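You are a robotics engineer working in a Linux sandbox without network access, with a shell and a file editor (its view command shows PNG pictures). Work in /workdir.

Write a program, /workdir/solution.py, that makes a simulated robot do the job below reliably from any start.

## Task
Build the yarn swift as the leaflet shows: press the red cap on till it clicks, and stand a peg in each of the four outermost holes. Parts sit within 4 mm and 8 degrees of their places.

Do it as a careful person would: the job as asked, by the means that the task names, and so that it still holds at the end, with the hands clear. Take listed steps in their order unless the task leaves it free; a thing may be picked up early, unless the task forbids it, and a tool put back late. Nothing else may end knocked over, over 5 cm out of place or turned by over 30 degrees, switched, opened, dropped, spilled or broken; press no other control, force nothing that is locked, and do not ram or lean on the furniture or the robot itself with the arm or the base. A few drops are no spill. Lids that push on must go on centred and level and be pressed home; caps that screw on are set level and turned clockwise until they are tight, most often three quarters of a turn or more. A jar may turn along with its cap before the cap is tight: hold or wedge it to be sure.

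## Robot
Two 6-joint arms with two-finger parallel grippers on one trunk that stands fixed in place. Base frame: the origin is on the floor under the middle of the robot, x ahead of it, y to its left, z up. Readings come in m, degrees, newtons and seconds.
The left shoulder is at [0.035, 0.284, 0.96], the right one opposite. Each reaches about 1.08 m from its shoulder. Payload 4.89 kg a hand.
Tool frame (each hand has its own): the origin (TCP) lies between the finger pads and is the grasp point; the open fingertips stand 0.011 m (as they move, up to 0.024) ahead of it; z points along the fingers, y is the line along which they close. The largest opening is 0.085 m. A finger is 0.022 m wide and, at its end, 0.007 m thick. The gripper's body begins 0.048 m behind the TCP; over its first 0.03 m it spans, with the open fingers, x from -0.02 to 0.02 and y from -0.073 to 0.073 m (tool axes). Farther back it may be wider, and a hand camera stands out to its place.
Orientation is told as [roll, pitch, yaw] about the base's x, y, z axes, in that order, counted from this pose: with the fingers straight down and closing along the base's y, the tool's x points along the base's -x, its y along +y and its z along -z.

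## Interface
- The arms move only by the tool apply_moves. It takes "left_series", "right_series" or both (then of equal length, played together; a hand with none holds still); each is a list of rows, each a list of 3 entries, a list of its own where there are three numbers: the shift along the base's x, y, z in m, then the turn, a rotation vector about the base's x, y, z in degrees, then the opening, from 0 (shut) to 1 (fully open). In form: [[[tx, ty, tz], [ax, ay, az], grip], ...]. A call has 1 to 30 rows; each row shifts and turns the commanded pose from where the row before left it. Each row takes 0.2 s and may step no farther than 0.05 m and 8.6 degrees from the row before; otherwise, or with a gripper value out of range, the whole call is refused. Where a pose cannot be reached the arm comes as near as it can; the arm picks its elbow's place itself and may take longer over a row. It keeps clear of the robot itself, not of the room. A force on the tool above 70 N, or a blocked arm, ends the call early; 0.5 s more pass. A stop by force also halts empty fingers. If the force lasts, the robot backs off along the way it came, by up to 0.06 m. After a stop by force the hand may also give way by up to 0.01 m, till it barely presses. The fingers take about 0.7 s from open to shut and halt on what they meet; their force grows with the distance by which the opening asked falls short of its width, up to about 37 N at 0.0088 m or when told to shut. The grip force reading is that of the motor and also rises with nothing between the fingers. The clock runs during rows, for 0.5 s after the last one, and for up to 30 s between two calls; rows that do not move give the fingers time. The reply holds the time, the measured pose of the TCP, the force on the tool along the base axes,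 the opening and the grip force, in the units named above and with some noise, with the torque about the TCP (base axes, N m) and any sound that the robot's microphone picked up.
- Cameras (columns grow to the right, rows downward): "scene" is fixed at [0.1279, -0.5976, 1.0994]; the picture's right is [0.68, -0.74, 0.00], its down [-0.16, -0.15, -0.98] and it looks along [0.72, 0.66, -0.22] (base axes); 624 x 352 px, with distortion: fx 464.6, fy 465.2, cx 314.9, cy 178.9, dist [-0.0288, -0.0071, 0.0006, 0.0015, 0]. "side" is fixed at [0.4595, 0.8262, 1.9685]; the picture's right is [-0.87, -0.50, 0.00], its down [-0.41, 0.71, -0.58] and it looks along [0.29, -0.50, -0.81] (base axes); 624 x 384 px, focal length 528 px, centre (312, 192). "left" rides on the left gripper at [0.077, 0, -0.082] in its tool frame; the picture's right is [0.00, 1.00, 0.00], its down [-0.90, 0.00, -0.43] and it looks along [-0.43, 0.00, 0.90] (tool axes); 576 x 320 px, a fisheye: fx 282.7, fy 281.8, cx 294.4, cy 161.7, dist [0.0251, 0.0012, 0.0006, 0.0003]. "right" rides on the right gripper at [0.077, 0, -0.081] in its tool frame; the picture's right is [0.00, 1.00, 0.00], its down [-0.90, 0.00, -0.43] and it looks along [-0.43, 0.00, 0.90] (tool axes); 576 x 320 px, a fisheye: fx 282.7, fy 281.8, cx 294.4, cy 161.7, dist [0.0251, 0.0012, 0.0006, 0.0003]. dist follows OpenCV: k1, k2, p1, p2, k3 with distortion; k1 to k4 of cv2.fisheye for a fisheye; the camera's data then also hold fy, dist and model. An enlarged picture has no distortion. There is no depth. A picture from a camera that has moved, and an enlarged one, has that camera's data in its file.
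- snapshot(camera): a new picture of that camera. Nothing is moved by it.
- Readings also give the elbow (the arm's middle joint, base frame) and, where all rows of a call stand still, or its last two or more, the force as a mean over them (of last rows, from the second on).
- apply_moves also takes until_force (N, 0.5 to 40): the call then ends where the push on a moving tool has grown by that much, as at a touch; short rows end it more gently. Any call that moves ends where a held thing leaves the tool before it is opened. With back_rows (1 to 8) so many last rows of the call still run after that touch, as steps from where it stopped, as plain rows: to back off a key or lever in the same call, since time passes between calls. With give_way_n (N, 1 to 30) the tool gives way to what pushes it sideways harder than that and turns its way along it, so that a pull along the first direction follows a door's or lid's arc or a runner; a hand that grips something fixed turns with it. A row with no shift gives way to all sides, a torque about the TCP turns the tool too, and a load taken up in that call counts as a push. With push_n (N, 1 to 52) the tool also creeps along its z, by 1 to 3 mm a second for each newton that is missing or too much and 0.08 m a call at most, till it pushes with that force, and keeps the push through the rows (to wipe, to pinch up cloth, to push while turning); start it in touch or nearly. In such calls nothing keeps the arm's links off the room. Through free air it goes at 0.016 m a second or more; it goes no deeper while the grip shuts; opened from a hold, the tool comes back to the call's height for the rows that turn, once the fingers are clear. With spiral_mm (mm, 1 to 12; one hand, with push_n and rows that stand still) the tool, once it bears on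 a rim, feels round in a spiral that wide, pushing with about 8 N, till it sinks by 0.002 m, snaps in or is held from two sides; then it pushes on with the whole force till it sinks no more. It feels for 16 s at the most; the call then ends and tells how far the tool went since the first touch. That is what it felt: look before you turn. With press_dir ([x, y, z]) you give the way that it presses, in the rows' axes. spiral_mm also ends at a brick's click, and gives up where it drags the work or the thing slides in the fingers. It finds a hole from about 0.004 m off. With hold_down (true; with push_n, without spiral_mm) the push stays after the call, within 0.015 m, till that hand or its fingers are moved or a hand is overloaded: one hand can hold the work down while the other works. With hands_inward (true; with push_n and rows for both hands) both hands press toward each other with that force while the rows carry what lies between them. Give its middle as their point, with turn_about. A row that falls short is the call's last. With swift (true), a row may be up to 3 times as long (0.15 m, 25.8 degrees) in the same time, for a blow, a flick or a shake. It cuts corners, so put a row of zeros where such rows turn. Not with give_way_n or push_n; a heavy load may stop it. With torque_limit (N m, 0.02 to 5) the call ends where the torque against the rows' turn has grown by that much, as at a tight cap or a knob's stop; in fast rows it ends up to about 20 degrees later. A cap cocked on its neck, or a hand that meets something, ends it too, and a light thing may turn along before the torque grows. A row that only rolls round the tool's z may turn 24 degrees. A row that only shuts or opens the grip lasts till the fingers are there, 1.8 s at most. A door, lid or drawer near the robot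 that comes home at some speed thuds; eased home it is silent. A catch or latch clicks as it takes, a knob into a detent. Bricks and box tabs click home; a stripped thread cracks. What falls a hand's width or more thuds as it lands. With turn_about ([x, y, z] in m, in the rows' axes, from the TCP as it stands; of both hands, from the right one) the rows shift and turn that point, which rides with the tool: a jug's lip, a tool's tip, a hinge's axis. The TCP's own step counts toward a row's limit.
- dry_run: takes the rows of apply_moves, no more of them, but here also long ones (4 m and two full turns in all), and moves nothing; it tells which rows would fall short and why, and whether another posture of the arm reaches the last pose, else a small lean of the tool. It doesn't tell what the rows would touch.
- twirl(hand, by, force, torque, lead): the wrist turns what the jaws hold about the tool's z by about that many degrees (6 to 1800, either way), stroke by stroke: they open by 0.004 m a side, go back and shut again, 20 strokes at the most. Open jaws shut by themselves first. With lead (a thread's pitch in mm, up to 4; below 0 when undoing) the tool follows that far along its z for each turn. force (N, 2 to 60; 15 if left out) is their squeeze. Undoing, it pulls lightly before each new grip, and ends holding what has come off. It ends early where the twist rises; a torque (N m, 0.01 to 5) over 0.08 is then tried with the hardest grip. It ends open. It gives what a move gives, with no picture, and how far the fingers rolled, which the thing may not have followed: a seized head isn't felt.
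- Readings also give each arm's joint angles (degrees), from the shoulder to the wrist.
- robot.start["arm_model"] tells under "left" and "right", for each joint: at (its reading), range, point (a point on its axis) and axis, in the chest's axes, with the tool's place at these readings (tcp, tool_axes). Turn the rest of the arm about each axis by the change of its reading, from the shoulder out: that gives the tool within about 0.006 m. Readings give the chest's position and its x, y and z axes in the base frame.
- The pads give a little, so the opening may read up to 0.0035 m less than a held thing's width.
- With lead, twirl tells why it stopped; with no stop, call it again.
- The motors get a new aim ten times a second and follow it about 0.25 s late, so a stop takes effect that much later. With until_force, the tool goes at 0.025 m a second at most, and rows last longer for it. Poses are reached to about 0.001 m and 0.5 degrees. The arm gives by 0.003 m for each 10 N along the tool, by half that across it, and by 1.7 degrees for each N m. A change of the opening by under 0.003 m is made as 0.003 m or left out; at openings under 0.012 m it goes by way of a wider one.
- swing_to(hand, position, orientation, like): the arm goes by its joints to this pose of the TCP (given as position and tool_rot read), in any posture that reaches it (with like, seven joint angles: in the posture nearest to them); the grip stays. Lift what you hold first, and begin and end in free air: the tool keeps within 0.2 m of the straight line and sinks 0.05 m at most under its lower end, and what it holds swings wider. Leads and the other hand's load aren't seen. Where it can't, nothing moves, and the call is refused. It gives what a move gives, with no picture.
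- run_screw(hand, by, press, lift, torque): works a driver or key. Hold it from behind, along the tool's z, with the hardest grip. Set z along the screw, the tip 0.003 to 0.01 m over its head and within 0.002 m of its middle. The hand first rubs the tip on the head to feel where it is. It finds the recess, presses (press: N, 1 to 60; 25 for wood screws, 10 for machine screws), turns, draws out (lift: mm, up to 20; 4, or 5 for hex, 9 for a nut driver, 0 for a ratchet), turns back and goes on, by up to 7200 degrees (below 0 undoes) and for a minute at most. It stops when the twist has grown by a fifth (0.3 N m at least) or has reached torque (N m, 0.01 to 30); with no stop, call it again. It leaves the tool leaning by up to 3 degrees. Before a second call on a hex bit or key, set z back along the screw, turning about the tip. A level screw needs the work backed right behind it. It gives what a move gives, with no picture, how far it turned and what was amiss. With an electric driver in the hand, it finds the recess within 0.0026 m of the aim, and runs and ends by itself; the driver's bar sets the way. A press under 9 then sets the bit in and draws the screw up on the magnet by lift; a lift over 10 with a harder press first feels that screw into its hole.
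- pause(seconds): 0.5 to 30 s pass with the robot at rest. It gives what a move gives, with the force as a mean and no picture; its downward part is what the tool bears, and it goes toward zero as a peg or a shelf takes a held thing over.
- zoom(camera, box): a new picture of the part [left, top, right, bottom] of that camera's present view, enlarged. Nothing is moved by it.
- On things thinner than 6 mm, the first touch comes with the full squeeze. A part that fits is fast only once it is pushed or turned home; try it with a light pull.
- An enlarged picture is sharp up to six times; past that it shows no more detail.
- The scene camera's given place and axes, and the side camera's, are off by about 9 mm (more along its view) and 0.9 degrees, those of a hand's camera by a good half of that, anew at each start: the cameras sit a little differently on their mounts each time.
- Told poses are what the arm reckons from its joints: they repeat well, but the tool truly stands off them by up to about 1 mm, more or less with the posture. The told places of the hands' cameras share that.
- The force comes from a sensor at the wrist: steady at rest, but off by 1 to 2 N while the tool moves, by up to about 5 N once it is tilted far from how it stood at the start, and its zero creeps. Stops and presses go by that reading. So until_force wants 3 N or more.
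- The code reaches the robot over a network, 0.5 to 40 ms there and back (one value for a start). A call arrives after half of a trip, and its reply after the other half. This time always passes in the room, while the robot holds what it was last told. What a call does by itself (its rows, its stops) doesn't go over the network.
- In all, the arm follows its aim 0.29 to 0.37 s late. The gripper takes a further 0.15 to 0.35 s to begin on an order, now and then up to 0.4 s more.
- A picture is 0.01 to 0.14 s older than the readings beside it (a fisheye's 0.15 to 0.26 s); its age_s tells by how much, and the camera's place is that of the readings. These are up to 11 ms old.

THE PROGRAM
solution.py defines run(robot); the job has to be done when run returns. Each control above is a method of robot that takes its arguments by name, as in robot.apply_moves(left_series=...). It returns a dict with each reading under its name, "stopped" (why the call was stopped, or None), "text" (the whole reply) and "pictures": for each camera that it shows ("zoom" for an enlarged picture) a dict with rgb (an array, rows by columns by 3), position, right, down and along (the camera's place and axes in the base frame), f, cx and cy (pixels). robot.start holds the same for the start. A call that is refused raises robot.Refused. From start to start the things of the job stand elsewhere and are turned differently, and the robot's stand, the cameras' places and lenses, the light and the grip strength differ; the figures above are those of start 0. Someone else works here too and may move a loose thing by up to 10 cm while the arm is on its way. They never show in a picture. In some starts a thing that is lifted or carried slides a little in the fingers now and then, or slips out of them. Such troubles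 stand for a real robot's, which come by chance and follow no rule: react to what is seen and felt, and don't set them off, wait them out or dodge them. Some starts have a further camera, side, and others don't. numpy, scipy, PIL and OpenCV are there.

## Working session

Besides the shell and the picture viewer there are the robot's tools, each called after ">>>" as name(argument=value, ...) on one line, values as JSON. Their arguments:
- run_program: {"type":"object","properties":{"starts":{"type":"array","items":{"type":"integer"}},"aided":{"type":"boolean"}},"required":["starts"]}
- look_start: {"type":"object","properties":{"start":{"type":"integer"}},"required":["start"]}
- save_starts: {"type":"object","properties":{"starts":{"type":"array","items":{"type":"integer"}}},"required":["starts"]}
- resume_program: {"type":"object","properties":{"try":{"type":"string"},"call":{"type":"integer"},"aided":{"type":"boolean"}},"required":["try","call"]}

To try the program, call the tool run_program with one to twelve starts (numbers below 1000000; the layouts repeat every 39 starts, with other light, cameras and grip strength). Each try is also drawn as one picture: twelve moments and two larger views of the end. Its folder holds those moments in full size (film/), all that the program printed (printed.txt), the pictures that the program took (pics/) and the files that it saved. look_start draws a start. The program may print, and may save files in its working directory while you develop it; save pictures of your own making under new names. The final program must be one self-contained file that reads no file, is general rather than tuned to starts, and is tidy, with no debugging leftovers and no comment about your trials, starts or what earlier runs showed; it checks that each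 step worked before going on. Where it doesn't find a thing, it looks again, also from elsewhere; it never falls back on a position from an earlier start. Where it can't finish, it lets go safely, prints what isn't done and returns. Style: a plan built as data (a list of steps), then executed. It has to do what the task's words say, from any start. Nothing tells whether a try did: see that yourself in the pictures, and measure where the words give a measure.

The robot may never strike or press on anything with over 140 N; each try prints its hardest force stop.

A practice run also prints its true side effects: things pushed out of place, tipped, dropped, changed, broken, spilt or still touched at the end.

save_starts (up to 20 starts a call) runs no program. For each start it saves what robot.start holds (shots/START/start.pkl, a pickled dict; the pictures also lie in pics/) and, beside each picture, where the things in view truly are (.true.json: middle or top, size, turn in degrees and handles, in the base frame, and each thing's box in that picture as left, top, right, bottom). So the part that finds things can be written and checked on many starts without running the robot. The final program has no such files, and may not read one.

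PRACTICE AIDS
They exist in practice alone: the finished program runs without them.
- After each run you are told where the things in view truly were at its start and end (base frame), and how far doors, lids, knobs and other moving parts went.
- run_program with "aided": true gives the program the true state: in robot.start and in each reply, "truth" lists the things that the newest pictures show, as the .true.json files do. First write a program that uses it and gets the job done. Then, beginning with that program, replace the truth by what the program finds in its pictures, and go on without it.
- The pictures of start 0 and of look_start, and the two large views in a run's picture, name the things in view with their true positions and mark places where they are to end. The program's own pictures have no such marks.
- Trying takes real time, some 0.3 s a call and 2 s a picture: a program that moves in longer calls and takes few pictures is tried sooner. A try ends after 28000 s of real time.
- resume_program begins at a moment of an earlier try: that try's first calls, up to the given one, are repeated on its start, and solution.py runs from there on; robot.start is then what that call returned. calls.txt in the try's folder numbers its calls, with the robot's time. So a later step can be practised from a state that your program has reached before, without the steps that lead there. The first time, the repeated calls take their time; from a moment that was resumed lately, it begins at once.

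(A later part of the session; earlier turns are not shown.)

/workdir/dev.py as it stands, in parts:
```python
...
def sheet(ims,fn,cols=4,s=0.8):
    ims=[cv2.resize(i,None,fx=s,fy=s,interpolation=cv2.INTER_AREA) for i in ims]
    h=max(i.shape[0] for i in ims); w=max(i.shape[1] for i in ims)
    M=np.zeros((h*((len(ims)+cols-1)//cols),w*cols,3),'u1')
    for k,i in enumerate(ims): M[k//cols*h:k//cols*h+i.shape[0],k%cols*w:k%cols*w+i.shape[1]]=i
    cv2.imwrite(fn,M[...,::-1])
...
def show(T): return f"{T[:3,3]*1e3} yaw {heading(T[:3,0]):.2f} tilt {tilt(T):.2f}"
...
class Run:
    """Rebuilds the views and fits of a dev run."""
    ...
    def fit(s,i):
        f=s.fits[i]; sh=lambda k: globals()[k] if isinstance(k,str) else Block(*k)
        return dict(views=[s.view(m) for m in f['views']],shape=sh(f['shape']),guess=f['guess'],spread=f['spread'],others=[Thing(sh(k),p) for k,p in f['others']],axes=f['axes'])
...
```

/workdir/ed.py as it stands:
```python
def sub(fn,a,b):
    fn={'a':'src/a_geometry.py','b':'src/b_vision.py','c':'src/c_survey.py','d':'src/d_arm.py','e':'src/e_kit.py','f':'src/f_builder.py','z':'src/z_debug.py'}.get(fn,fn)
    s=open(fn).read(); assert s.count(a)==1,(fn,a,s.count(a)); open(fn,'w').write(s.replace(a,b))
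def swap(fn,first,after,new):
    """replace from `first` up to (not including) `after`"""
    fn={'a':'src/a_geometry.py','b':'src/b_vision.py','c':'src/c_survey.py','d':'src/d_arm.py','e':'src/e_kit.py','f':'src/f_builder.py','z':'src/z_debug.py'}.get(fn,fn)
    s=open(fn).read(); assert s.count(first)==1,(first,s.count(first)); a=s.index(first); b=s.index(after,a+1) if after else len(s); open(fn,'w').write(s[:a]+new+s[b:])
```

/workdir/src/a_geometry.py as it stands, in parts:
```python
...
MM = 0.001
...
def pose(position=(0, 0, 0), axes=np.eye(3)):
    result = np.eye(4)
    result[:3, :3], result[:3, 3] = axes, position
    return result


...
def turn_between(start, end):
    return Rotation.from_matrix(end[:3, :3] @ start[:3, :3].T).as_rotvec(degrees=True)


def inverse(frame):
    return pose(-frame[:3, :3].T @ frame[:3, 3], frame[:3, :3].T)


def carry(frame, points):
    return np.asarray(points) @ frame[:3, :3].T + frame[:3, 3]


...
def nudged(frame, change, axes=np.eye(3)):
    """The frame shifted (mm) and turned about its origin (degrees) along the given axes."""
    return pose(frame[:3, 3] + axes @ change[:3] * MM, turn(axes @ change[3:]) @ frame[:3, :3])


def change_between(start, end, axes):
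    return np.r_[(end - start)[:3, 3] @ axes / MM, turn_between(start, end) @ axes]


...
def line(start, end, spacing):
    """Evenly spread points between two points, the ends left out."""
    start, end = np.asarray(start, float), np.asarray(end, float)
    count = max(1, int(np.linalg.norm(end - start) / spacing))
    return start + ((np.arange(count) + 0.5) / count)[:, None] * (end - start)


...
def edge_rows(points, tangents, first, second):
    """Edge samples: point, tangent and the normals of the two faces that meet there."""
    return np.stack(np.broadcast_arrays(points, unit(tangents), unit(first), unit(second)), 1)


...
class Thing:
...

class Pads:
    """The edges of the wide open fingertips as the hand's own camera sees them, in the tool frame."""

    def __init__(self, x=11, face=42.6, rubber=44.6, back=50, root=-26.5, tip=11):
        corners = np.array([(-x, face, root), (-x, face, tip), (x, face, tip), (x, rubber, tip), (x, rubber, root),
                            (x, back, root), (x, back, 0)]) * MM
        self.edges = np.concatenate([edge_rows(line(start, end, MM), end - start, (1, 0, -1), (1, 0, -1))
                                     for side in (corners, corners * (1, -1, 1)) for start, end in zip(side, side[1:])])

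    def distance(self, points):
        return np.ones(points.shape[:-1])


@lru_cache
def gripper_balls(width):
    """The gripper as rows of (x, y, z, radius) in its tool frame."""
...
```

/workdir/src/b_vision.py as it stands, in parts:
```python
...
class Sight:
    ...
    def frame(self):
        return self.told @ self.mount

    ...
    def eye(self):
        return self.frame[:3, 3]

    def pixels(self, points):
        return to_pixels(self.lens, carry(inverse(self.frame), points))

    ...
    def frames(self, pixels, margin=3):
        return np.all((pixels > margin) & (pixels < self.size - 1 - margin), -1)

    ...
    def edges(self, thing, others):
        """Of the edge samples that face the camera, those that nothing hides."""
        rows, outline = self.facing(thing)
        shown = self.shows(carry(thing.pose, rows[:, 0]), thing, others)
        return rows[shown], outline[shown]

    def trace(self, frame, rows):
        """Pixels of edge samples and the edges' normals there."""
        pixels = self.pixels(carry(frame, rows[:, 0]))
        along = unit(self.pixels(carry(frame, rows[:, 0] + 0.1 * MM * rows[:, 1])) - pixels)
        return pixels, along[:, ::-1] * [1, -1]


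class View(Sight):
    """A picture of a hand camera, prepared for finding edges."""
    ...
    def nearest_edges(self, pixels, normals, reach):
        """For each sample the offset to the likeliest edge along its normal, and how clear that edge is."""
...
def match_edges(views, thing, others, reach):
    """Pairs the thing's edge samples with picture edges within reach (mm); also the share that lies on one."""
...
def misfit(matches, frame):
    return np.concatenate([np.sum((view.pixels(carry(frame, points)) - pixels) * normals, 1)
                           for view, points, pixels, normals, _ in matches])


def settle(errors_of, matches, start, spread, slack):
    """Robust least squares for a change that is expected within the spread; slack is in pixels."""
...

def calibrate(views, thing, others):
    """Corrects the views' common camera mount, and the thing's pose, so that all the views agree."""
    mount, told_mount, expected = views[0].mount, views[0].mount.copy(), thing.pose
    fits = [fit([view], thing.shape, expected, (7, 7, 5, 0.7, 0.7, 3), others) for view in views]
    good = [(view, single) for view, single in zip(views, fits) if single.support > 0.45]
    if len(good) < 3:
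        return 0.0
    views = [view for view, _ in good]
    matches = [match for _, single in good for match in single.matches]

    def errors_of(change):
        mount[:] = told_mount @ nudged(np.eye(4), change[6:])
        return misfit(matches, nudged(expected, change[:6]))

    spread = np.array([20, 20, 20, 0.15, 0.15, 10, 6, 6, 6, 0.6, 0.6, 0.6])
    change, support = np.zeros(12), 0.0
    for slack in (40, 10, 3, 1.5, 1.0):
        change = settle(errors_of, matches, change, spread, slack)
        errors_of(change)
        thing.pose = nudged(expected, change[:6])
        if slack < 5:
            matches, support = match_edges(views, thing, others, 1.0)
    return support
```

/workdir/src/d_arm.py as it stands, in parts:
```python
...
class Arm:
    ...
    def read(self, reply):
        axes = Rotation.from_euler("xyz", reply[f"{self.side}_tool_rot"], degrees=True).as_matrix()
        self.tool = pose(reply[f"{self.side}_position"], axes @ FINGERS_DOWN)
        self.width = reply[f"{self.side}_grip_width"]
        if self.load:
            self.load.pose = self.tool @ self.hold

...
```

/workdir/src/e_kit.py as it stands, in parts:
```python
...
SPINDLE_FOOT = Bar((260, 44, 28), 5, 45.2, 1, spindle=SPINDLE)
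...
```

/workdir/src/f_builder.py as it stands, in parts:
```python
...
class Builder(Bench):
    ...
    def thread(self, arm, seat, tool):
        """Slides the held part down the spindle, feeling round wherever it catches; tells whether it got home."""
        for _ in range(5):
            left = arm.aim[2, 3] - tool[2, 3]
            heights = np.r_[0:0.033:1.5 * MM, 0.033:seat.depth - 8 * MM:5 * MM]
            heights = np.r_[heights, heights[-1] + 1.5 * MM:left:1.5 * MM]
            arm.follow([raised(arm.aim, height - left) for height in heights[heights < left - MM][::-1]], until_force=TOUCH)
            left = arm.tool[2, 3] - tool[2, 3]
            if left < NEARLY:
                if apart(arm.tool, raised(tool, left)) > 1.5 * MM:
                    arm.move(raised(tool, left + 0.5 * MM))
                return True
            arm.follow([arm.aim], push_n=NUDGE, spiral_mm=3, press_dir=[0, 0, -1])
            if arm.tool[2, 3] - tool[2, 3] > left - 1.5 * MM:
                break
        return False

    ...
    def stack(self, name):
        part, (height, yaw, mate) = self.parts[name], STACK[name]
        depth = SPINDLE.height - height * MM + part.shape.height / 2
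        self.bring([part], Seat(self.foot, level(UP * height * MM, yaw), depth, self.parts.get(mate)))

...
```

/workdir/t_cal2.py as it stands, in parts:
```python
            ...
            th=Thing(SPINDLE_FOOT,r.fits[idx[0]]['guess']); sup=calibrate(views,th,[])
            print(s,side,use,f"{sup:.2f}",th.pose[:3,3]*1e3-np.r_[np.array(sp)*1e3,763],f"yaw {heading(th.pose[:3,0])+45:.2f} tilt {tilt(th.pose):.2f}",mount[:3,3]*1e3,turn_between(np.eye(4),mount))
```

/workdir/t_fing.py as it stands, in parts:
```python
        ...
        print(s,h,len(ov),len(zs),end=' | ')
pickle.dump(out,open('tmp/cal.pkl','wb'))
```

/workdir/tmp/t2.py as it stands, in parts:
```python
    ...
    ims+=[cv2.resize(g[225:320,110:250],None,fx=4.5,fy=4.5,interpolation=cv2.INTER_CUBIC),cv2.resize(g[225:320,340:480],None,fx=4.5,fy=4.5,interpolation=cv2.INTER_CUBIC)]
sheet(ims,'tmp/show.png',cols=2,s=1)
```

```bash
cd /workdir && cat > t_fing2.py <<'E'
exec(open('dev.py').read())
C=pickle.load(open('tmp/cal.pkl','rb')); res={}
for k,c in C.items():
    mount=c['old'].copy(); V=[View(l,mount,t,w,None) for l,t,w in c['zs']+c['ov']]
    thing=Thing(SPINDLE_FOOT,c['foot']); told=np.eye(4)
    fits=[fit([v],SPINDLE_FOOT,c['foot'],(4,4,4,.4,.4,1)) for v in V]
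    matches=[m for f in fits if f.support>.45 for m in f.matches]; G=[m[0] for m in matches]
    def err(ch):
        mount[:]=nudged(np.eye(4),ch); return misfit(matches,c['foot'])
    ch=change_between(np.eye(4),c['old'],np.eye(3))
    for slack in (20,10,3,1.5,1):
        ch=settle(err,matches,ch,np.array([8,8,8,.8,.8,.8]),slack); err(ch)
        if slack<5: matches,sup=match_edges(G,thing,[],1.0)
    P=Pads(); fs=[fit([v],P,v.tool,(3,3,3,.1,.1,.1),axes=v.tool[:3,:3]) for v in V[4:]]
    d=[change_between(v.tool,f.pose,v.tool[:3,:3])[:3] for v,f in zip(V[4:],fs)]
    print(k,f"{sup:.2f}",ch,'pads',np.mean(d,0),np.std(d,0),np.array([f.support for f in fs]))
    res[k]=dict(mount=mount.copy(),pads=[f.pose for f in fs])
    if k==(16,'left'):
        ims=[]
        for v,f in zip(V[4:6],fs):
            im=cv2.resize(v.lens['rgb'],None,fx=4,fy=4,interpolation=cv2.INTER_CUBIC)
            for p in v.pixels(carry(f.pose,P.edges[:,0])): cv2.circle(im,tuple(int(x) for x in (p+.5)*4-.5),2,(0,255,0),-1)
            ims.append(im[800:,520:1840])
        sheet(ims,'tmp/show.png',cols=1,s=1)
pickle.dump(res,open('tmp/cal2.pkl','wb'))
E
time python3 t_fing2.py
```

```text
(0, 'right') 0.77 [ 2.44  0.72  6.61 -0.27  0.53  0.27] pads [-0.71 -0.7   0.37] [0.03 0.01 0.03] [0.83 0.81 0.82]
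(0, 'left') 0.85 [-1.87 -2.51 10.15 -0.41  0.37 -0.19] pads [-0.69 -0.4  -0.58] [0.03 0.02 0.05] [0.84 0.79 0.81]
(1, 'right') 0.74 [4.03 2.   7.4  0.15 0.28 0.01] pads [-0.66  0.22 -0.46] [0.02 0.01 0.01] [0.81 0.83 0.81]
(1, 'left') 0.74 [-4.54  0.74  4.26 -0.26 -0.3  -0.12] pads [ 0.74 -0.52  0.23] [0.03 0.02 0.04] [0.87 0.86 0.82]
(2, 'right') 0.78 [-0.11 -2.52  0.94 -0.04 -0.17 -0.02] pads [-0.78 -0.34 -0.24] [0.03 0.02 0.03] [0.86 0.86 0.88]
(2, 'left') 0.69 [-2.41  0.95 -2.49  0.3   0.89  0.1 ] pads [-1.67 -1.04 -0.25] [0.04 0.02 0.03] [0.67 0.72 0.71]
(3, 'right') 0.78 [ 1.01  4.01  3.17 -0.35 -0.35  0.3 ] pads [-0.98  0.18 -0.32] [0.02 0.02 0.03] [0.84 0.83 0.81]
(3, 'left') 0.76 [-4.74  4.81 -1.42  0.45 -0.2  -0.1 ] pads [-0.48 -1.26 -0.67] [0.04 0.03 0.07] [0.8  0.76 0.78]
(4, 'right') 0.78 [ 6.19 -0.67 10.08 -0.13 -0.31 -0.14] pads [ 0.59 -0.01  1.79] [0.02 0.01 0.01] [0.84 0.85 0.84]
(4, 'left') 0.69 [ 1.17  0.36  0.04  0.35 -0.17  0.3 ] pads [0.23 0.51 1.42] [0.02 0.03 0.27] [0.74 0.78 0.74]
(5, 'right') 0.68 [ 1.04  2.96  9.54 -0.29 -0.01  0.27] pads [-0.54  0.88 -0.07] [0.02 0.01 0.02] [0.69 0.69 0.65]
(5, 'left') 0.77 [ 4.8   4.38 -0.6  -0.31 -0.48 -0.14] pads [ 0.42  0.69 -0.77] [0.03 0.04 0.01] [0.62 0.64 0.67]
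(6, 'right') 0.76 [ 7.85 -2.82  4.03 -0.17 -0.08  0.45] pads [-0.79  0.06 -0.76] [0.02 0.01 0.03] [0.87 0.83 0.85]
(6, 'left') 0.73 [ 0.59 -1.61  7.18 -0.1   0.01  0.11] pads [-1.53 -0.73 -0.  ] [0.02 0.02 0.01] [0.86 0.83 0.79]
(7, 'right') 0.76 [-1.37 -4.62 -6.07 -0.01  0.21 -0.04] pads [-0.35 -0.1  -0.86] [0.03 0.01 0.02] [0.74 0.78 0.68]
(7, 'left') 0.71 [-1.86  5.07  2.1   0.13  0.15  0.21] pads [-0.55 -1.51 -0.86] [0.03 0.01 0.1 ] [0.73 0.74 0.76]
(10, 'right') 0.73 [ 7.55  0.88  5.22 -0.14  0.35 -0.27] pads [ 0.35  0.93 -0.03] [0.02 0.01 0.01] [0.88 0.86 0.87]
(10, 'left') 0.83 [ 2.72 -2.51 -0.34  0.34 -0.18 -0.21] pads [ 0.08 -0.16  0.21] [0.03 0.03 0.02] [0.8 0.8 0.8]
(11, 'right') 0.60 [ 2.68 -5.78  3.03 -0.21 -0.11 -0.23] pads [ 1.05  1.21 -0.75] [0.02 0.02 0.1 ] [0.75 0.8  0.83]
(11, 'left') 0.66 [-2.21  1.58  1.89  0.13  0.51  0.  ] pads [-0.38  0.29  0.33] [0.03 0.01 0.05] [0.84 0.84 0.84]
(12, 'right') 0.76 [ 3.67  5.75 -4.18 -0.03 -0.17 -0.38] pads [-2.16  0.1  -1.52] [0.03 0.03 0.04] [0.66 0.7  0.61]
(12, 'left') 0.85 [-5.2   1.18 -4.64  0.3  -0.75  0.06] pads [-0.2  -0.56 -1.11] [0.02 0.01 0.15] [0.84 0.84 0.84]
(13, 'right') 0.75 [-1.11  0.58 -6.88 -0.08 -0.23 -0.06] pads [-1.54  0.46 -1.03] [0.03 0.04 0.12] [0.83 0.78 0.81]
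(13, 'left') 0.72 [  5.31  -5.55 -13.71   0.16  -0.41   0.38] pads [ 0.98  0.74 -0.35] [0.02 0.03 0.01] [0.74 0.75 0.74]
(14, 'right') 0.88 [ 1.57 -1.21  1.41 -0.35 -0.22 -0.01] pads [-0.22  0.53 -0.21] [0.04 0.02 0.03] [0.86 0.84 0.86]
(14, 'left') 0.82 [  3.93  -4.41 -11.58  -0.35   0.13   0.28] pads [ 0.9  -0.3  -0.58] [0.04 0.03 0.04] [0.74 0.71 0.73]
(15, 'right') 0.74 [ -0.39  -5.36 -12.4    0.12   0.01   0.17] pads [-1.76  0.51 -0.84] [0.08 0.02 0.01] [0.88 0.86 0.89]
(15, 'left') 0.73 [-3.01 -0.76 -4.79 -0.59  0.24 -0.13] pads [ 0.33 -0.04 -0.67] [0.03 0.01 0.04] [0.77 0.78 0.79]
(16, 'right') 0.75 [  1.92   0.3  -14.6   -0.25  -0.38  -0.07] pads [-0.74  0.08 -0.57] [0.04 0.03 0.04] [0.84 0.85 0.81]
(16, 'left') 0.75 [-2.52 -2.84  0.46 -0.12  0.26  0.38] pads [ 0.82  0.93 -0.27] [0.03 0.02 0.03] [0.83 0.8  0.84]
(17, 'right') 0.78 [-0.72  3.14 -2.23 -0.11  0.08 -0.26] pads [-1.27 -0.36 -2.07] [0.04 0.03 0.02] [0.86 0.83 0.84]
(17, 'left') 0.60 [ 1.42  0.05  1.16 -0.29 -0.2  -0.12] pads [-0.38  0.06 -0.28] [0.02 0.02 0.08] [0.8  0.79 0.78]
(18, 'right') 0.73 [-2.8   4.91  9.56  0.7  -0.08  0.27] pads [-1.47 -0.39 -0.6 ] [0.02 0.02 0.02] [0.83 0.79 0.78]
(18, 'left') 0.70 [-0.32  1.39 -1.42 -0.14 -0.21  0.7 ] pads [-0.69 -1.14 -0.76] [0.03 0.02 0.06] [0.79 0.78 0.78]
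(19, 'right') 0.74 [ 2.71 -2.22 -1.83  0.34 -0.25  0.01] pads [-0.82  0.05 -0.42] [0.03 0.02 0.04] [0.66 0.69 0.66]
(19, 'left') 0.72 [-1.26  2.91 -3.02 -0.09  0.37 -0.36] pads [ 0.1  -0.1  -0.69] [0.02 0.03 0.06] [0.66 0.69 0.69]
(8, 'right') 0.80 [ 1.17  3.14 -1.39  0.17 -0.52 -0.42] pads [-1.21 -0.68 -0.27] [0.04 0.02 0.04] [0.88 0.87 0.87]
(8, 'left') 0.70 [-7.39 -3.92  3.87  0.4   0.26 -0.3 ] pads [-1.42 -0.75 -0.54] [0.02 0.01 0.08] [0.78 0.77 0.76]
(9, 'right') 0.73 [-4.37  2.56  2.06  0.52  0.03 -0.55] pads [-2.2  -1.26 -0.21] [0.04 0.01 0.03] [0.84 0.79 0.83]
(9, 'left') 0.77 [-7.55 -2.92  2.92 -0.03  0.57 -0.65] pads [-0.9  -0.68 -0.54] [0.04 0.01 0.02] [0.82 0.85 0.82]
real	1m56.326s
user	1m52.349s
sys	0m3.792s
```

View /workdir/tmp/show.png

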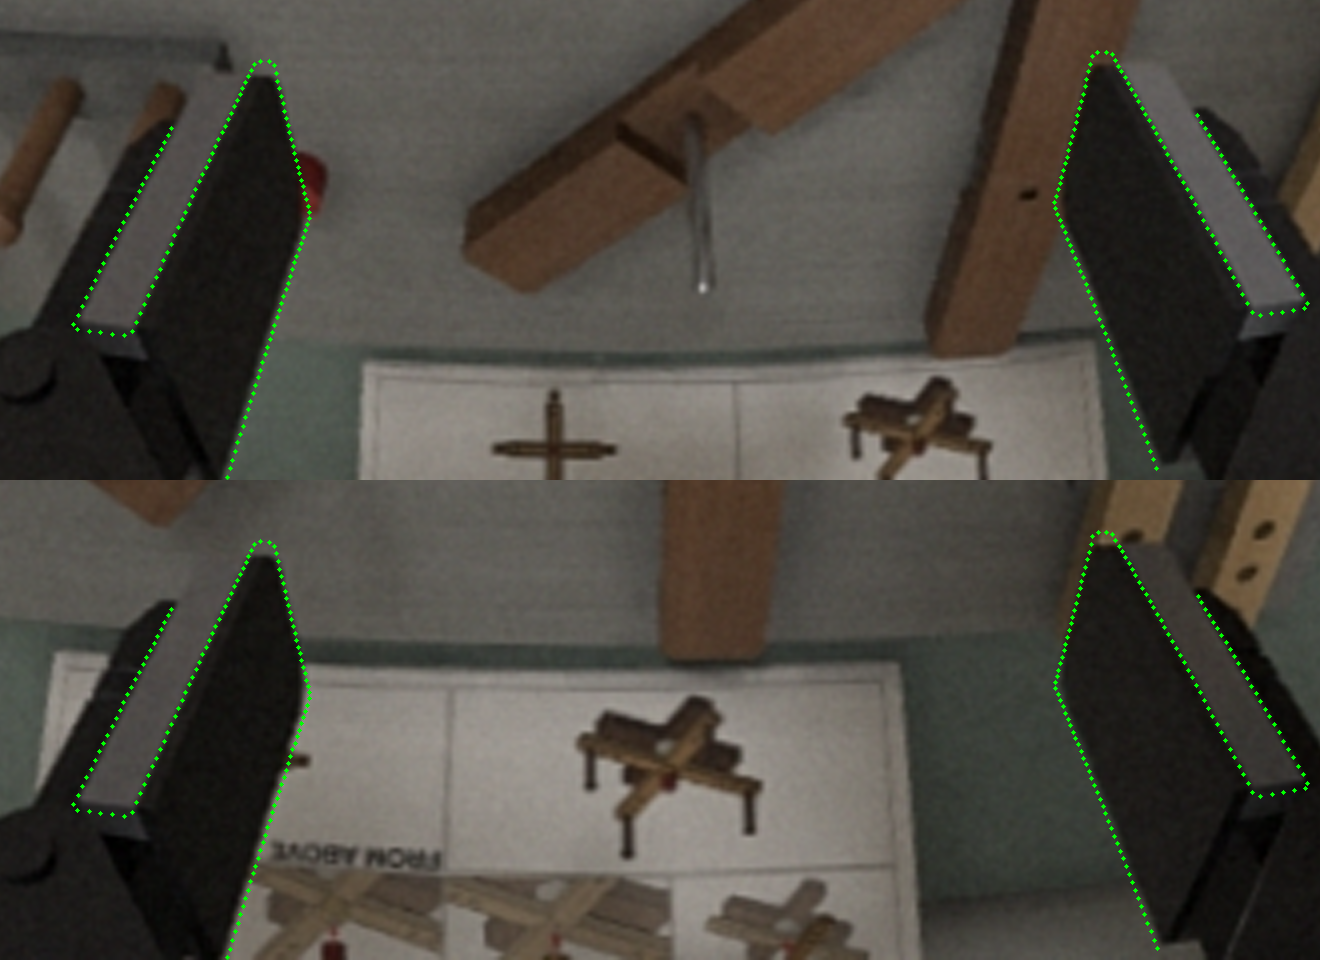

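```bash
cd /workdir && cat > t_fing3.py <<'E'
exec(open('dev.py').read())
from scipy.optimize import least_squares
C=pickle.load(open('tmp/cal.pkl','rb')); R=pickle.load(open('tmp/cal2.pkl','rb'))
VV={k:[View(l,R[k]['mount'],t,w,None) for l,t,w in c['ov']] for k,c in C.items()}
keys=list(VV); del C
N=[30,20,2,34,5,24]
def model(p):
    face,rubber,back,root,tip,x=p[0],p[1],p[2],p[3],p[4],11
    c=np.array([(-x,face,root+4),(-x,face,tip),(x,face,tip),(x,rubber,tip),(x,rubber,root),(x,back,root),(x,back,0)])*MM
    return np.concatenate([edge_rows(a+((np.arange(n)+1)/(n+1))[:,None]*(b-a),b-a,(1,0,-1),(1,0,-1)) for side in (c,c*(1,-1,1)) for a,b,n in zip(side,side[1:],N)])
seg=np.tile(np.repeat(np.arange(6),N),2)
p=np.array([42.9,44.8,50,-26,10.]); T=np.array([change_between(VV[k][0].tool,R[k]['pads'][0],VV[k][0].tool[:3,:3])[:3] for k in keys])
for it,reach in enumerate((5,3,2,2)):
    M=[]; E=model(p)
    for i,k in enumerate(keys):
        for v in VV[k]:
            px,n=v.trace(v.tool@pose(T[i]*MM),E); off,cl=v.nearest_edges(px,n,reach); M.append((i,v,px+off[:,None]*n,n,cl*v.frames(px)))
    def res(x,raw=False):
        E=model(x[:5])[:,0]; t=x[5:].reshape(-1,3)
        r=[np.sum((v.pixels(carry(v.tool,E+t[i]*MM))-px)*n,1)*(1 if raw else np.sqrt(cl)) for i,v,px,n,cl in M]
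        return np.array(r) if raw else np.r_[np.concatenate(r),t.sum(0)*3]
    x=np.r_[p,T.ravel()]
    for _ in range(3):
        r=res(x); J=np.stack([(res(x+.01*e)-r)/.01 for e in np.eye(len(x))],1); w=1/(1+(r/.5)**2); w[-3:]=100
        x-=np.linalg.solve(J.T@(J*w[:,None]),J.T@(w*r))
    p,T=x[:5],x[5:].reshape(-1,3); r=res(x,True); ok=np.array([m[4]>0 for m in M])
    print(p,T.std(0),[f"{np.median(r[ok&(seg==s)]):.2f}/{np.std(r[ok&(seg==s)]):.2f}/{ok[:,seg==s].mean():.2f}" for s in range(6)])
print(np.round(np.array([np.median(r[:,j][ok[:,j]]) for j in range(sum(N))]),2))
E
time python3 t_fing3.py
```

```text
[ 42.82  44.29  49.43 -26.5   10.78] [0.87 0.67 0.65] ['-0.27/0.28/0.99', '-0.26/0.64/0.95', '0.10/4.38/1.00', '0.23/0.22/0.96', '0.08/0.21/0.93', '-0.21/0.19/0.99']
[ 42.84  44.29  49.43 -26.5   11.04] [0.87 0.67 0.65] ['-0.27/0.30/0.99', '-0.25/0.45/0.90', '-0.58/1.76/0.10', '0.23/0.23/0.92', '0.07/0.21/0.99', '-0.21/0.13/0.97']
[ 42.85  44.29  49.43 -26.5   11.07] [0.87 0.67 0.65] ['-0.27/0.29/0.99', '-0.25/0.39/0.89', '-0.48/1.33/0.09', '0.22/0.19/0.91', '0.07/0.21/0.99', '-0.21/0.13/0.97']
[ 42.85  44.29  49.43 -26.5   11.07] [0.87 0.67 0.65] ['-0.28/0.29/0.99', '-0.25/0.39/0.89', '-0.66/1.32/0.09', '0.22/0.19/0.91', '0.07/0.21/0.99', '-0.21/0.13/0.97']
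[-0.36 -0.35 -0.35 -0.35 -0.34 -0.35 -0.35 -0.34 -0.31 -0.31 -0.28 -0.31 -0.32 -0.31 -0.29 -0.32 -0.31 -0.31 -0.31 -0.31 -0.29 -0.29 -0.3  -0.28 -0.26 -0.26 -0.2  -0.05
  0.27  0.67  0.68  0.29 -0.06 -0.25 -0.33 -0.35 -0.32 -0.34 -0.34 -0.35 -0.38 -0.37 -0.38 -0.38 -0.39 -0.4  -0.26  0.08 -0.04 -0.21 -0.81 -0.98 -0.73 -0.72  0.64  0.34
  0.17  0.19  0.22  0.19  0.18  0.18  0.2   0.21  0.22  0.22  0.22  0.19  0.23  0.22  0.21  0.21  0.23  0.24  0.21  0.19  0.22  0.21  0.19  0.23  0.23  0.23  0.21  0.2
  0.21  0.24  0.01  0.04  0.06  0.06  0.21 -0.14 -0.19 -0.21 -0.21 -0.21 -0.22 -0.2  -0.2  -0.21 -0.19 -0.18 -0.17 -0.2  -0.23 -0.18 -0.19 -0.2  -0.17 -0.16 -0.17 -0.18
 -0.23 -0.38 -0.53]
real	0m25.100s
user	0m25.260s
sys	0m1.185s
```

```bash
cd /workdir && python3 - <<'E'
s=open('t_fing3.py').read()
a=s.index('N=[30'); b=s.index("p=np.array([42.9")
s=s[:a]+'''N=[26,15,30,5,21]
def segs(p):
    face,rubber,back,root,tip,far=p
    return np.array([[(far,face,-20),(far,face,6)],[(-8,face,tip),(7,face,tip)],[(11,rubber,-24),(11,rubber,6)],[(11,45,root),(11,48.5,root)],[(11,back,-24),(11,back,-3)]])*MM
def model(p):
    c=segs(p)
    return np.concatenate([edge_rows(a+((np.arange(n)+.5)/n)[:,None]*(b-a),b-a,(1,0,-1),(1,0,-1)) for side in (c,c*(1,-1,1)) for (a,b),n in zip(side,N)])
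seg=np.tile(np.repeat(np.arange(5),N),2)
'''+s[b:]
s=s.replace('[42.9,44.8,50,-26,10.]','[42.85,44.3,49.4,-26.5,11.,-11]').replace('x[:5]','x[:6]').replace('x[5:]','x[6:]').replace('range(6)','range(5)').replace('(5,3,2,2)','(4,2,2)')
open('t_fing3.py','w').write(s)
E
python3 t_fing3.py
```

```text
[ 42.62  44.29  49.44 -26.49  10.64 -10.58] [0.87 0.67 0.66] ['-0.27/0.25/0.99', '-0.25/0.33/0.99', '-0.23/0.15/1.00', '0.06/0.23/1.00', '-0.21/0.10/1.00']
[ 42.65  44.29  49.43 -26.49  10.73 -10.63] [0.87 0.67 0.66] ['-0.27/0.19/0.99', '-0.24/0.24/0.99', '-0.23/0.15/1.00', '0.07/0.19/1.00', '-0.21/0.11/1.00']
[ 42.65  44.29  49.43 -26.49  10.73 -10.63] [0.87 0.67 0.66] ['-0.27/0.19/0.99', '-0.24/0.24/0.99', '-0.23/0.15/1.00', '0.07/0.19/1.00', '-0.21/0.11/1.00']
[-0.31 -0.3  -0.29 -0.32 -0.3  -0.28 -0.28 -0.29 -0.27 -0.25 -0.27 -0.28 -0.28 -0.26 -0.28 -0.29 -0.27 -0.27 -0.28 -0.26 -0.24 -0.26 -0.24 -0.23 -0.23 -0.22  0.   -0.15
 -0.25 -0.27 -0.24 -0.25 -0.27 -0.25 -0.27 -0.28 -0.28 -0.29 -0.29 -0.3  -0.25 -0.22 -0.2  -0.22 -0.21 -0.25 -0.25 -0.25 -0.23 -0.21 -0.21 -0.22 -0.24 -0.23 -0.23 -0.23
 -0.23 -0.27 -0.24 -0.21 -0.23 -0.24 -0.21 -0.22 -0.2  -0.19 -0.2  -0.21 -0.24 -0.2  -0.16  0.05  0.05  0.05  0.07  0.15 -0.21 -0.23 -0.19 -0.21 -0.22 -0.21 -0.22 -0.23
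 -0.22 -0.2  -0.21 -0.21 -0.23 -0.19 -0.2  -0.2  -0.18 -0.18 -0.17 -0.19 -0.21]
```

```bash
cd /workdir && python3 - <<'E'
from ed import *
swap('a','class Pads:','@lru_cache','''class Pads:
    """The edges of the wide open fingertips that the hand's own camera sees, in the tool frame."""

    def __init__(self):
        strokes = np.array([[(-10.6, 42.65, -20), (-10.6, 42.65, 6)], [(-8, 42.65, 10.7), (7, 42.65, 10.7)],
                            [(11, 44.3, -24), (11, 44.3, 6)], [(11, 49.45, -24), (11, 49.45, -3)],
                            [(11, 45, -26.5), (11, 48.5, -26.5)]]) * MM
        self.edges = np.concatenate([edge_rows(line(start, end, 0.7 * MM), end - start, (1, 0, -1), (1, 0, -1))
                                     for start, end in np.r_[strokes, strokes * (1, -1, 1)]])

    def distance(self, points):
        return np.ones(points.shape[:-1])


''')
swap('b','def calibrate(',None,'''def mount_by_fingertips(views):
    """Corrects the views' common camera mount so that the open fingertips lie where they show."""
    fits = [(fit([view], Pads(), view.tool, (7, 7, 7, 0.4, 0.4, 0.4)), view) for view in views]
    found, view = max(fits, key=lambda pair: pair[0].support)
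    if found.support > 0.6:
        view.mount[:] = inverse(view.told) @ view.tool @ inverse(found.pose) @ view.frame
    return found.support > 0.6


def calibrate(views, thing, others, play):
    """Turns the views' common camera mount about the TCP, shifting it within the play (mm), till all views agree."""
    mount, expected = views[0].mount, thing.pose
    tool, camera = inverse(views[0].told) @ views[0].tool, inverse(views[0].tool) @ views[0].frame
    fits = [fit([view], thing.shape, expected, (7, 7, 5, 0.7, 0.7, 3), others) for view in views]
    good = [single for single in fits if single.support > 0.45]
    if len(good) < 3:
        return 0.0
    matches = [match for single in good for match in single.matches]

    def errors_of(change):
        mount[:] = nudged(tool, change[6:]) @ camera
        return misfit(matches, nudged(expected, change[:6]))

    change, spread = np.zeros(12), np.array([20, 20, 20, 0.15, 0.15, 10, play, play, play, 0.5, 0.5, 0.5])
    for slack in (40, 10, 4):
        change = settle(errors_of, matches, change, spread, slack)
    errors_of(change)
    thing.pose = nudged(expected, change[:6])
    return match_edges([match[0] for match in matches], thing, others, 1.0)[1]
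''')
E
cat > t_fing4.py <<'E'
exec(open('dev.py').read())
C=pickle.load(open('tmp/cal.pkl','rb')); R=pickle.load(open('tmp/cal2.pkl','rb')); res={}; E=[]
for k,c in list(C.items())[int(sys.argv[1])::2]:
    mount=np.eye(4); V=[View(l,mount,t,w,None) for l,t,w in c['zs']+c['ov']]
    fs=[fit([v], Pads(), v.tool, (7, 7, 7, 0.4, 0.4, 0.4)) for v in V[4:]]
    ok=mount_by_fingertips(V[4:]); m1=mount.copy()
    thing=Thing(SPINDLE_FOOT,nudged(c['foot'],np.array([2,-2,1,0,0,.5])))
    sup=calibrate(V,thing,[],0.05)
    e=change_between(c['foot'],thing.pose,np.eye(3)); E.append(e)
    print(k,np.array([f.support for f in fs]),f"{sup:.2f}",'rot1',turn_between(R[k]['mount'],m1),'rot2',turn_between(R[k]['mount'],mount),'foot',e)
    res[k]=dict(m1=m1,m2=mount.copy(),foot=thing.pose)
print(np.mean(E,0),np.std(E,0))
pickle.dump(res,open(f'tmp/cal3_{sys.argv[1]}.pkl','wb'))
E
export OMP_NUM_THREADS=1; python3 t_fing4.py 0 > tmp/a.txt & python3 t_fing4.py 1 > tmp/b.txt; wait; cat tmp/a.txt tmp/b.txt
```

```text
(0, 'right') [0.98 0.99 0.99] 0.82 rot1 [ 0.11 -0.17  0.09] rot2 [-0.13 -0.31  0.05] foot [ 0.61 -0.3   0.4  -0.03 -0.05 -0.2 ]
(1, 'right') [1.   0.99 1.  ] 0.80 rot1 [-0.12 -0.12  0.07] rot2 [0.   0.01 0.02] foot [ 0.38  0.11 -0.5  -0.01 -0.02 -0.05]
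(2, 'right') [1. 1. 1.] 0.85 rot1 [-0.02  0.11 -0.06] rot2 [ 0.   -0.06 -0.01] foot [-0.5  -0.16  0.19 -0.01 -0.04 -0.12]
(3, 'right') [1.   1.   0.98] 0.88 rot1 [ 0.2   0.29 -0.09] rot2 [ 0.2   0.09 -0.01] foot [-1.07  0.55 -0.87  0.02 -0.01 -0.01]
(4, 'right') [0.98 1.   0.99] 0.80 rot1 [ 0.07  0.15 -0.08] rot2 [ 0.06  0.24 -0.14] foot [-0.15  0.98  1.93  0.02 -0.01  0.21]
(5, 'right') [0.97 1.   0.99] 0.69 rot1 [ 0.19  0.12 -0.06] rot2 [-0.09  0.4  -0.18] foot [-0.26  1.17 -0.14  0.02  0.01  0.23]
(6, 'right') [1.   0.99 1.  ] 0.87 rot1 [ 0.12  0.21 -0.13] rot2 [ 0.06 -0.05  0.01] foot [-0.68 -0.64 -0.19 -0.   -0.01 -0.15]
(7, 'right') [0.97 1.   1.  ] 0.80 rot1 [-0.01 -0.03  0.06] rot2 [ 0.09 -0.05  0.06] foot [-0.02 -0.56  0.34 -0.02 -0.05 -0.1 ]
(10, 'right') [1. 1. 1.] 0.73 rot1 [ 0.09 -0.2   0.11] rot2 [ 0.04  0.38 -0.09] foot [0.17 0.95 0.23 0.04 0.02 0.16]
(11, 'right') [0.98 1.   0.99] 0.72 rot1 [0.22 0.21 0.09] rot2 [ 0.27  0.71 -0.26] foot [-1.9   2.01  0.51  0.03  0.02  0.32]
(12, 'right') [0.99 1.   1.  ] 0.80 rot1 [-0.07 -0.11  0.08] rot2 [-0.23 -0.13  0.08] foot [ 0.32 -0.75 -1.45 -0.01 -0.01 -0.13]
(13, 'right') [0.99 1.   0.99] 0.70 rot1 [-0.    0.16  0.08] rot2 [-0.11  0.22  0.02] foot [ 0.04  0.44 -0.99  0.01 -0.01  0.12]
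(14, 'right') [0.99 1.   1.  ] 0.88 rot1 [ 0.21  0.13 -0.  ] rot2 [-0.01  0.16 -0.03] foot [0.11 0.25 0.17 0.01 0.01 0.09]
(15, 'right') [1. 1. 1.] 0.86 rot1 [-0.17  0.12  0.01] rot2 [-0.37 -0.05  0.03] foot [ 0.98 -0.54 -0.46 -0.01 -0.02 -0.06]
(16, 'right') [0.96 1.   0.97] 0.80 rot1 [ 0.17  0.14 -0.08] rot2 [-0.04  0.01 -0.01] foot [ 0.51 -0.1  -0.5   0.   -0.02 -0.01]
(17, 'right') [0.99 1.   0.99] 0.86 rot1 [ 0.   -0.08  0.13] rot2 [-0.03 -0.14  0.06] foot [-0.2  -0.5  -1.4  -0.03 -0.02 -0.15]
(18, 'right') [0.99 0.99 1.  ] 0.75 rot1 [-0.61  0.16 -0.14] rot2 [-0.28 -0.15 -0.09] foot [ 0.36 -0.09 -0.33 -0.02 -0.04  0.09]
(19, 'right') [1.   1.   0.99] 0.77 rot1 [-0.28  0.08 -0.04] rot2 [ 0.02  0.1  -0.06] foot [-0.47  0.33 -0.02  0.01 -0.01  0.07]
(8, 'right') [0.99 1.   1.  ] 0.84 rot1 [-0.25  0.29 -0.02] rot2 [-0.16 -0.21 -0.02] foot [-0.08 -0.49 -0.01 -0.02 -0.03 -0.04]
(9, 'right') [1.   1.   0.99] 0.84 rot1 [-0.42 -0.25  0.1 ] rot2 [-0.09 -0.45  0.09] foot [-0.38 -1.38 -0.17 -0.   -0.02 -0.27]
[-0.11  0.06 -0.16  0.   -0.02  0.  ] [0.62 0.77 0.73 0.02 0.02 0.15]
(0, 'left') [1. 1. 1.] 0.85 rot1 [ 0.24 -0.22  0.1 ] rot2 [-0.08 -0.09 -0.08] foot [ 0.16  0.13 -0.05 -0.02 -0.01  0.09]
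(1, 'left') [1.   1.   0.98] 0.82 rot1 [0.22 0.15 0.  ] rot2 [ 0.13 -0.21 -0.01] foot [ 0.08 -0.71  0.72 -0.02 -0.    0.03]
(2, 'left') [1. 1. 1.] 0.82 rot1 [-0.23 -0.46  0.12] rot2 [-0.39 -0.33 -0.05] foot [ 0.86 -0.54  0.54 -0.02 -0.04 -0.06]
(3, 'left') [0.99 1.   1.  ] 0.86 rot1 [-0.3   0.14 -0.14] rot2 [-0.13 -0.16 -0.03] foot [ 0.83  0.19  0.17 -0.   -0.01 -0.06]
(4, 'left') [0.99 1.   1.  ] 0.80 rot1 [-0.28  0.29 -0.04] rot2 [ 0.21 -0.05 -0.12] foot [-0.23 -0.78  1.23 -0.    0.02  0.16]
(5, 'left') [1.   0.99 1.  ] 0.78 rot1 [ 0.36  0.3  -0.02] rot2 [0.29 0.14 0.01] foot [-0.41  0.04 -0.36  0.02  0.02  0.09]
(6, 'left') [1.   0.99 1.  ] 0.83 rot1 [ 0.03  0.05 -0.09] rot2 [-0.2   0.06 -0.12] foot [ 0.92  0.32  0.08 -0.   -0.    0.11]
(7, 'left') [1. 1. 1.] 0.80 rot1 [-0.02 -0.07 -0.07] rot2 [-0.1  -0.2  -0.13] foot [ 0.99 -0.23  0.12 -0.02 -0.01  0.09]
(10, 'left') [0.99 1.   1.  ] 0.84 rot1 [-0.25  0.08  0.  ] rot2 [0.07 0.04 0.01] foot [ 0.22  0.37  1.09  0.   -0.01  0.05]
(11, 'left') [1.   1.   0.99] 0.77 rot1 [-0.1  -0.18  0.13] rot2 [ 0.03 -0.3   0.01] foot [-0.92 -1.33  1.73 -0.02  0.01 -0.09]
(12, 'left') [1.   0.97 1.  ] 0.85 rot1 [-0.15  0.43 -0.19] rot2 [ 0.06 -0.06 -0.07] foot [ 0.24  0.22 -0.2   0.01  0.    0.07]
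(13, 'left') [1. 1. 1.] 0.78 rot1 [-0.02  0.34 -0.17] rot2 [ 0.33  0.02 -0.03] foot [-0.76 -0.24  0.66  0.02  0.02  0.05]
(14, 'left') [1. 1. 1.] 0.83 rot1 [ 0.34  0.03 -0.  ] rot2 [ 0.28 -0.18 -0.03] foot [-0.32 -0.38  0.28  0.    0.02  0.04]
(15, 'left') [1. 1. 1.] 0.79 rot1 [ 0.48 -0.09  0.06] rot2 [ 0.24  0.09 -0.05] foot [-0.1   0.63 -0.24  0.01  0.01  0.15]
(16, 'left') [0.99 1.   1.  ] 0.80 rot1 [ 0.13 -0.   -0.03] rot2 [ 0.33  0.05 -0.06] foot [-0.68 -0.38  0.14  0.01  0.01  0.22]
(17, 'left') [1.   1.   0.99] 0.83 rot1 [ 0.17  0.03 -0.07] rot2 [-0.17 -0.34 -0.05] foot [ 0.55 -1.9   0.71 -0.04 -0.02 -0.08]
(18, 'left') [1.   0.97 1.  ] 0.78 rot1 [ 0.1   0.23 -0.28] rot2 [-0.07 -0.16 -0.18] foot [ 0.69 -0.2  -0.19  0.   -0.    0.15]
(19, 'left') [1. 1. 1.] 0.74 rot1 [ 0.16 -0.28  0.17] rot2 [ 0.06 -0.25 -0.05] foot [-0.19 -0.71  0.47 -0.    0.01 -0.06]
(8, 'left') [1.   0.97 1.  ] 0.81 rot1 [-0.28 -0.13  0.06] rot2 [-0.3  -0.19 -0.01] foot [ 0.7  -0.7   0.19 -0.03 -0.03 -0.14]
(9, 'left') [1. 1. 1.] 0.84 rot1 [ 0.02 -0.43  0.25] rot2 [-0.17 -0.09  0.01] foot [ 0.73 -0.09  0.12 -0.01 -0.01 -0.06]
[ 0.17 -0.31  0.36 -0.   -0.    0.04] [0.59 0.59 0.53 0.02 0.02 0.1 ]
```

```bash
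cd /workdir && cat > t_fing5.py <<'E'
exec(open('dev.py').read())
R=pickle.load(open('tmp/cal3_0.pkl','rb')); R.update(pickle.load(open('tmp/cal3_1.pkl','rb')))
C=pickle.load(open('tmp/cal.pkl','rb')); T=pickle.load(open('tmp/cal2.pkl','rb'))
rows=[]
for k,c in C.items():
    mount=R[k]['m1'].copy(); V=[View(l,mount,t,w,None) for l,t,w in c['ov']]
    ms=[match_edges([v],Thing(Pads(),v.tool),[],0.6)[0][0] for v in V]
    def err(ch):
        mount[:]=nudged(np.eye(4),ch); return np.concatenate([misfit([m],m[0].tool) for m in ms])
    ch=change_between(np.eye(4),R[k]['m1'],np.eye(3))
    for sl in (.5,.3,.3): ch=settle(err,ms,ch,np.array([8,8,8,2,2,2]),sl)
    err(ch); R[k]['m3']=mount.copy()
    rows.append([turn_between(T[k]['mount'],R[k][m]) for m in ('m1','m2','m3')]+[turn_between(R[k]['m2'],R[k]['m3']),turn_between(np.eye(4),T[k]['mount']),turn_between(np.eye(4),mount)])
rows=np.array(rows); print(rows.mean(0)); print(rows.std(0))
pickle.dump(R,open('tmp/cal4.pkl','wb'))
E
python3 t_fing5.py
```

```text
[[ 0.    0.04 -0.  ]
 [-0.01 -0.04 -0.04]
 [-0.03  0.1  -0.06]
 [-0.02  0.14 -0.02]
 [-0.01 -0.01 -0.01]
 [-0.04  0.09 -0.07]]
[[0.23 0.21 0.11]
 [0.18 0.22 0.07]
 [0.17 0.11 0.06]
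 [0.12 0.18 0.07]
 [0.29 0.34 0.28]
 [0.28 0.36 0.3 ]]
```

```bash
cd /workdir && cat > t_fing6.py <<'E'
exec(open('dev.py').read())
R=pickle.load(open('tmp/cal4.pkl','rb')); out=[]
for d in sorted(glob.glob('runs/012_*'))[int(sys.argv[1])::2]:
    s=int(d.split('start')[1]); r=Run(d); L=open(d+'/debug.txt').read().split('\n')
    ev=[]; cur=None
    for l in L:
        m=re.search(r'TRANSFER (.*?) (left|right)',l)
        if m: cur=dict(part=m[1],side=m[2],pre=[],hold=[],stage='pre'); ev.append(cur)
        if not cur: continue
        if ' PICK' in l and cur['stage']=='pre': cur['stage']='pick'
        if ' PLACE' in l and cur['stage']=='pick': cur['stage']='hold'
        if re.search('THREAD|PLUG|SET_DOWN|!!',l): cur['stage']='done'
        m=re.search(r'fit(\d+) (\w+) .* err \[([^\]]*)\]',l)
        if m and cur['stage'] in ('pre','hold'): cur[cur['stage']].append((int(m[1]),m[2],np.array(m[3].split(),float)))
    for e in ev:
        if len(e['hold'])<3 or e['part'].startswith('peg') or not e['pre']: continue
        i0,_,e0=e['pre'][0]; (i1,_,e1),_,(i2,_,e2)=e['hold'][-3:]
        foot_t=r.fits[i2]['pose'][:3,3]-e2*MM; part_t=r.fits[i1]['pose'][:3,3]-e1*MM
        row=[e1-e2]
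        A,B,Cc=r.fit(i0),r.fit(i1),r.fit(i2)
        for name in ('m2','m3'):
            for v in A['views']+B['views']+Cc['views']: v.mount=R[s,e['side']][name]
            f=fit(**dict(A,guess=pose(foot_t,A['guess'][:3,:3])))
            g=B['guess'].copy(); g[:3,3]=part_t+(0,0,0); B2=dict(B,guess=g,spread=(1.5,1.5,1.5,.3,1,.3))
            p=fit(**B2); f2=fit(**dict(Cc,guess=f.pose)); fp=f2.pose if f2.support>.6 else f.pose
            row.append(((p.pose[:3,3]-part_t)-(fp[:3,3]-foot_t))*1e3)
        print(s,e['part'],e['side'],*row,f"{f2.support:.2f}"); out.append((e['part'],row))
pickle.dump(out,open(f'tmp/rel{sys.argv[1]}.pkl','wb'))
E
export OMP_NUM_THREADS=1; python3 t_fing6.py 0 > tmp/a.txt & python3 t_fing6.py 1 > tmp/b.txt; wait; python3 - <<'E'
import pickle,numpy as np
np.set_printoptions(precision=2,suppress=True)
o=pickle.load(open('/workdir/tmp/rel0.pkl','rb'))+pickle.load(open('/workdir/tmp/rel1.pkl','rb'))
for n in ('cross foot','hub','lower arm','upper arm','collar','cap',''):
    a=np.array([r for p,r in o if p.startswith(n)]); lat=np.linalg.norm(a[...,:2],axis=2)
    print(n,len(a),'rms lat',np.sqrt((lat**2).mean(0)),'max',lat.max(0),'rms z',np.sqrt((a[...,2]**2).mean(0)))
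E
```

```text
cross foot 12 rms lat [0.52 0.65 0.54] max [0.9  1.17 0.84] rms z [0.57 0.39 0.41]
hub 12 rms lat [0.78 0.82 0.74] max [1.21 1.44 1.32] rms z [0.8  0.49 0.63]
lower arm 12 rms lat [1.39 0.89 1.02] max [2.2  1.46 1.61] rms z [0.63 0.51 0.63]
upper arm 12 rms lat [0.64 0.9  1.05] max [1.09 1.39 1.93] rms z [0.65 0.69 0.69]
collar 12 rms lat [0.55 0.72 0.59] max [1.04 1.18 1.11] rms z [0.64 0.31 0.38]
cap 12 rms lat [0.87 1.2  1.16] max [1.66 2.18 1.84] rms z [0.79 0.3  0.33]
 72 rms lat [0.84 0.88 0.88] max [2.2  2.18 1.93] rms z [0.69 0.47 0.53]
```

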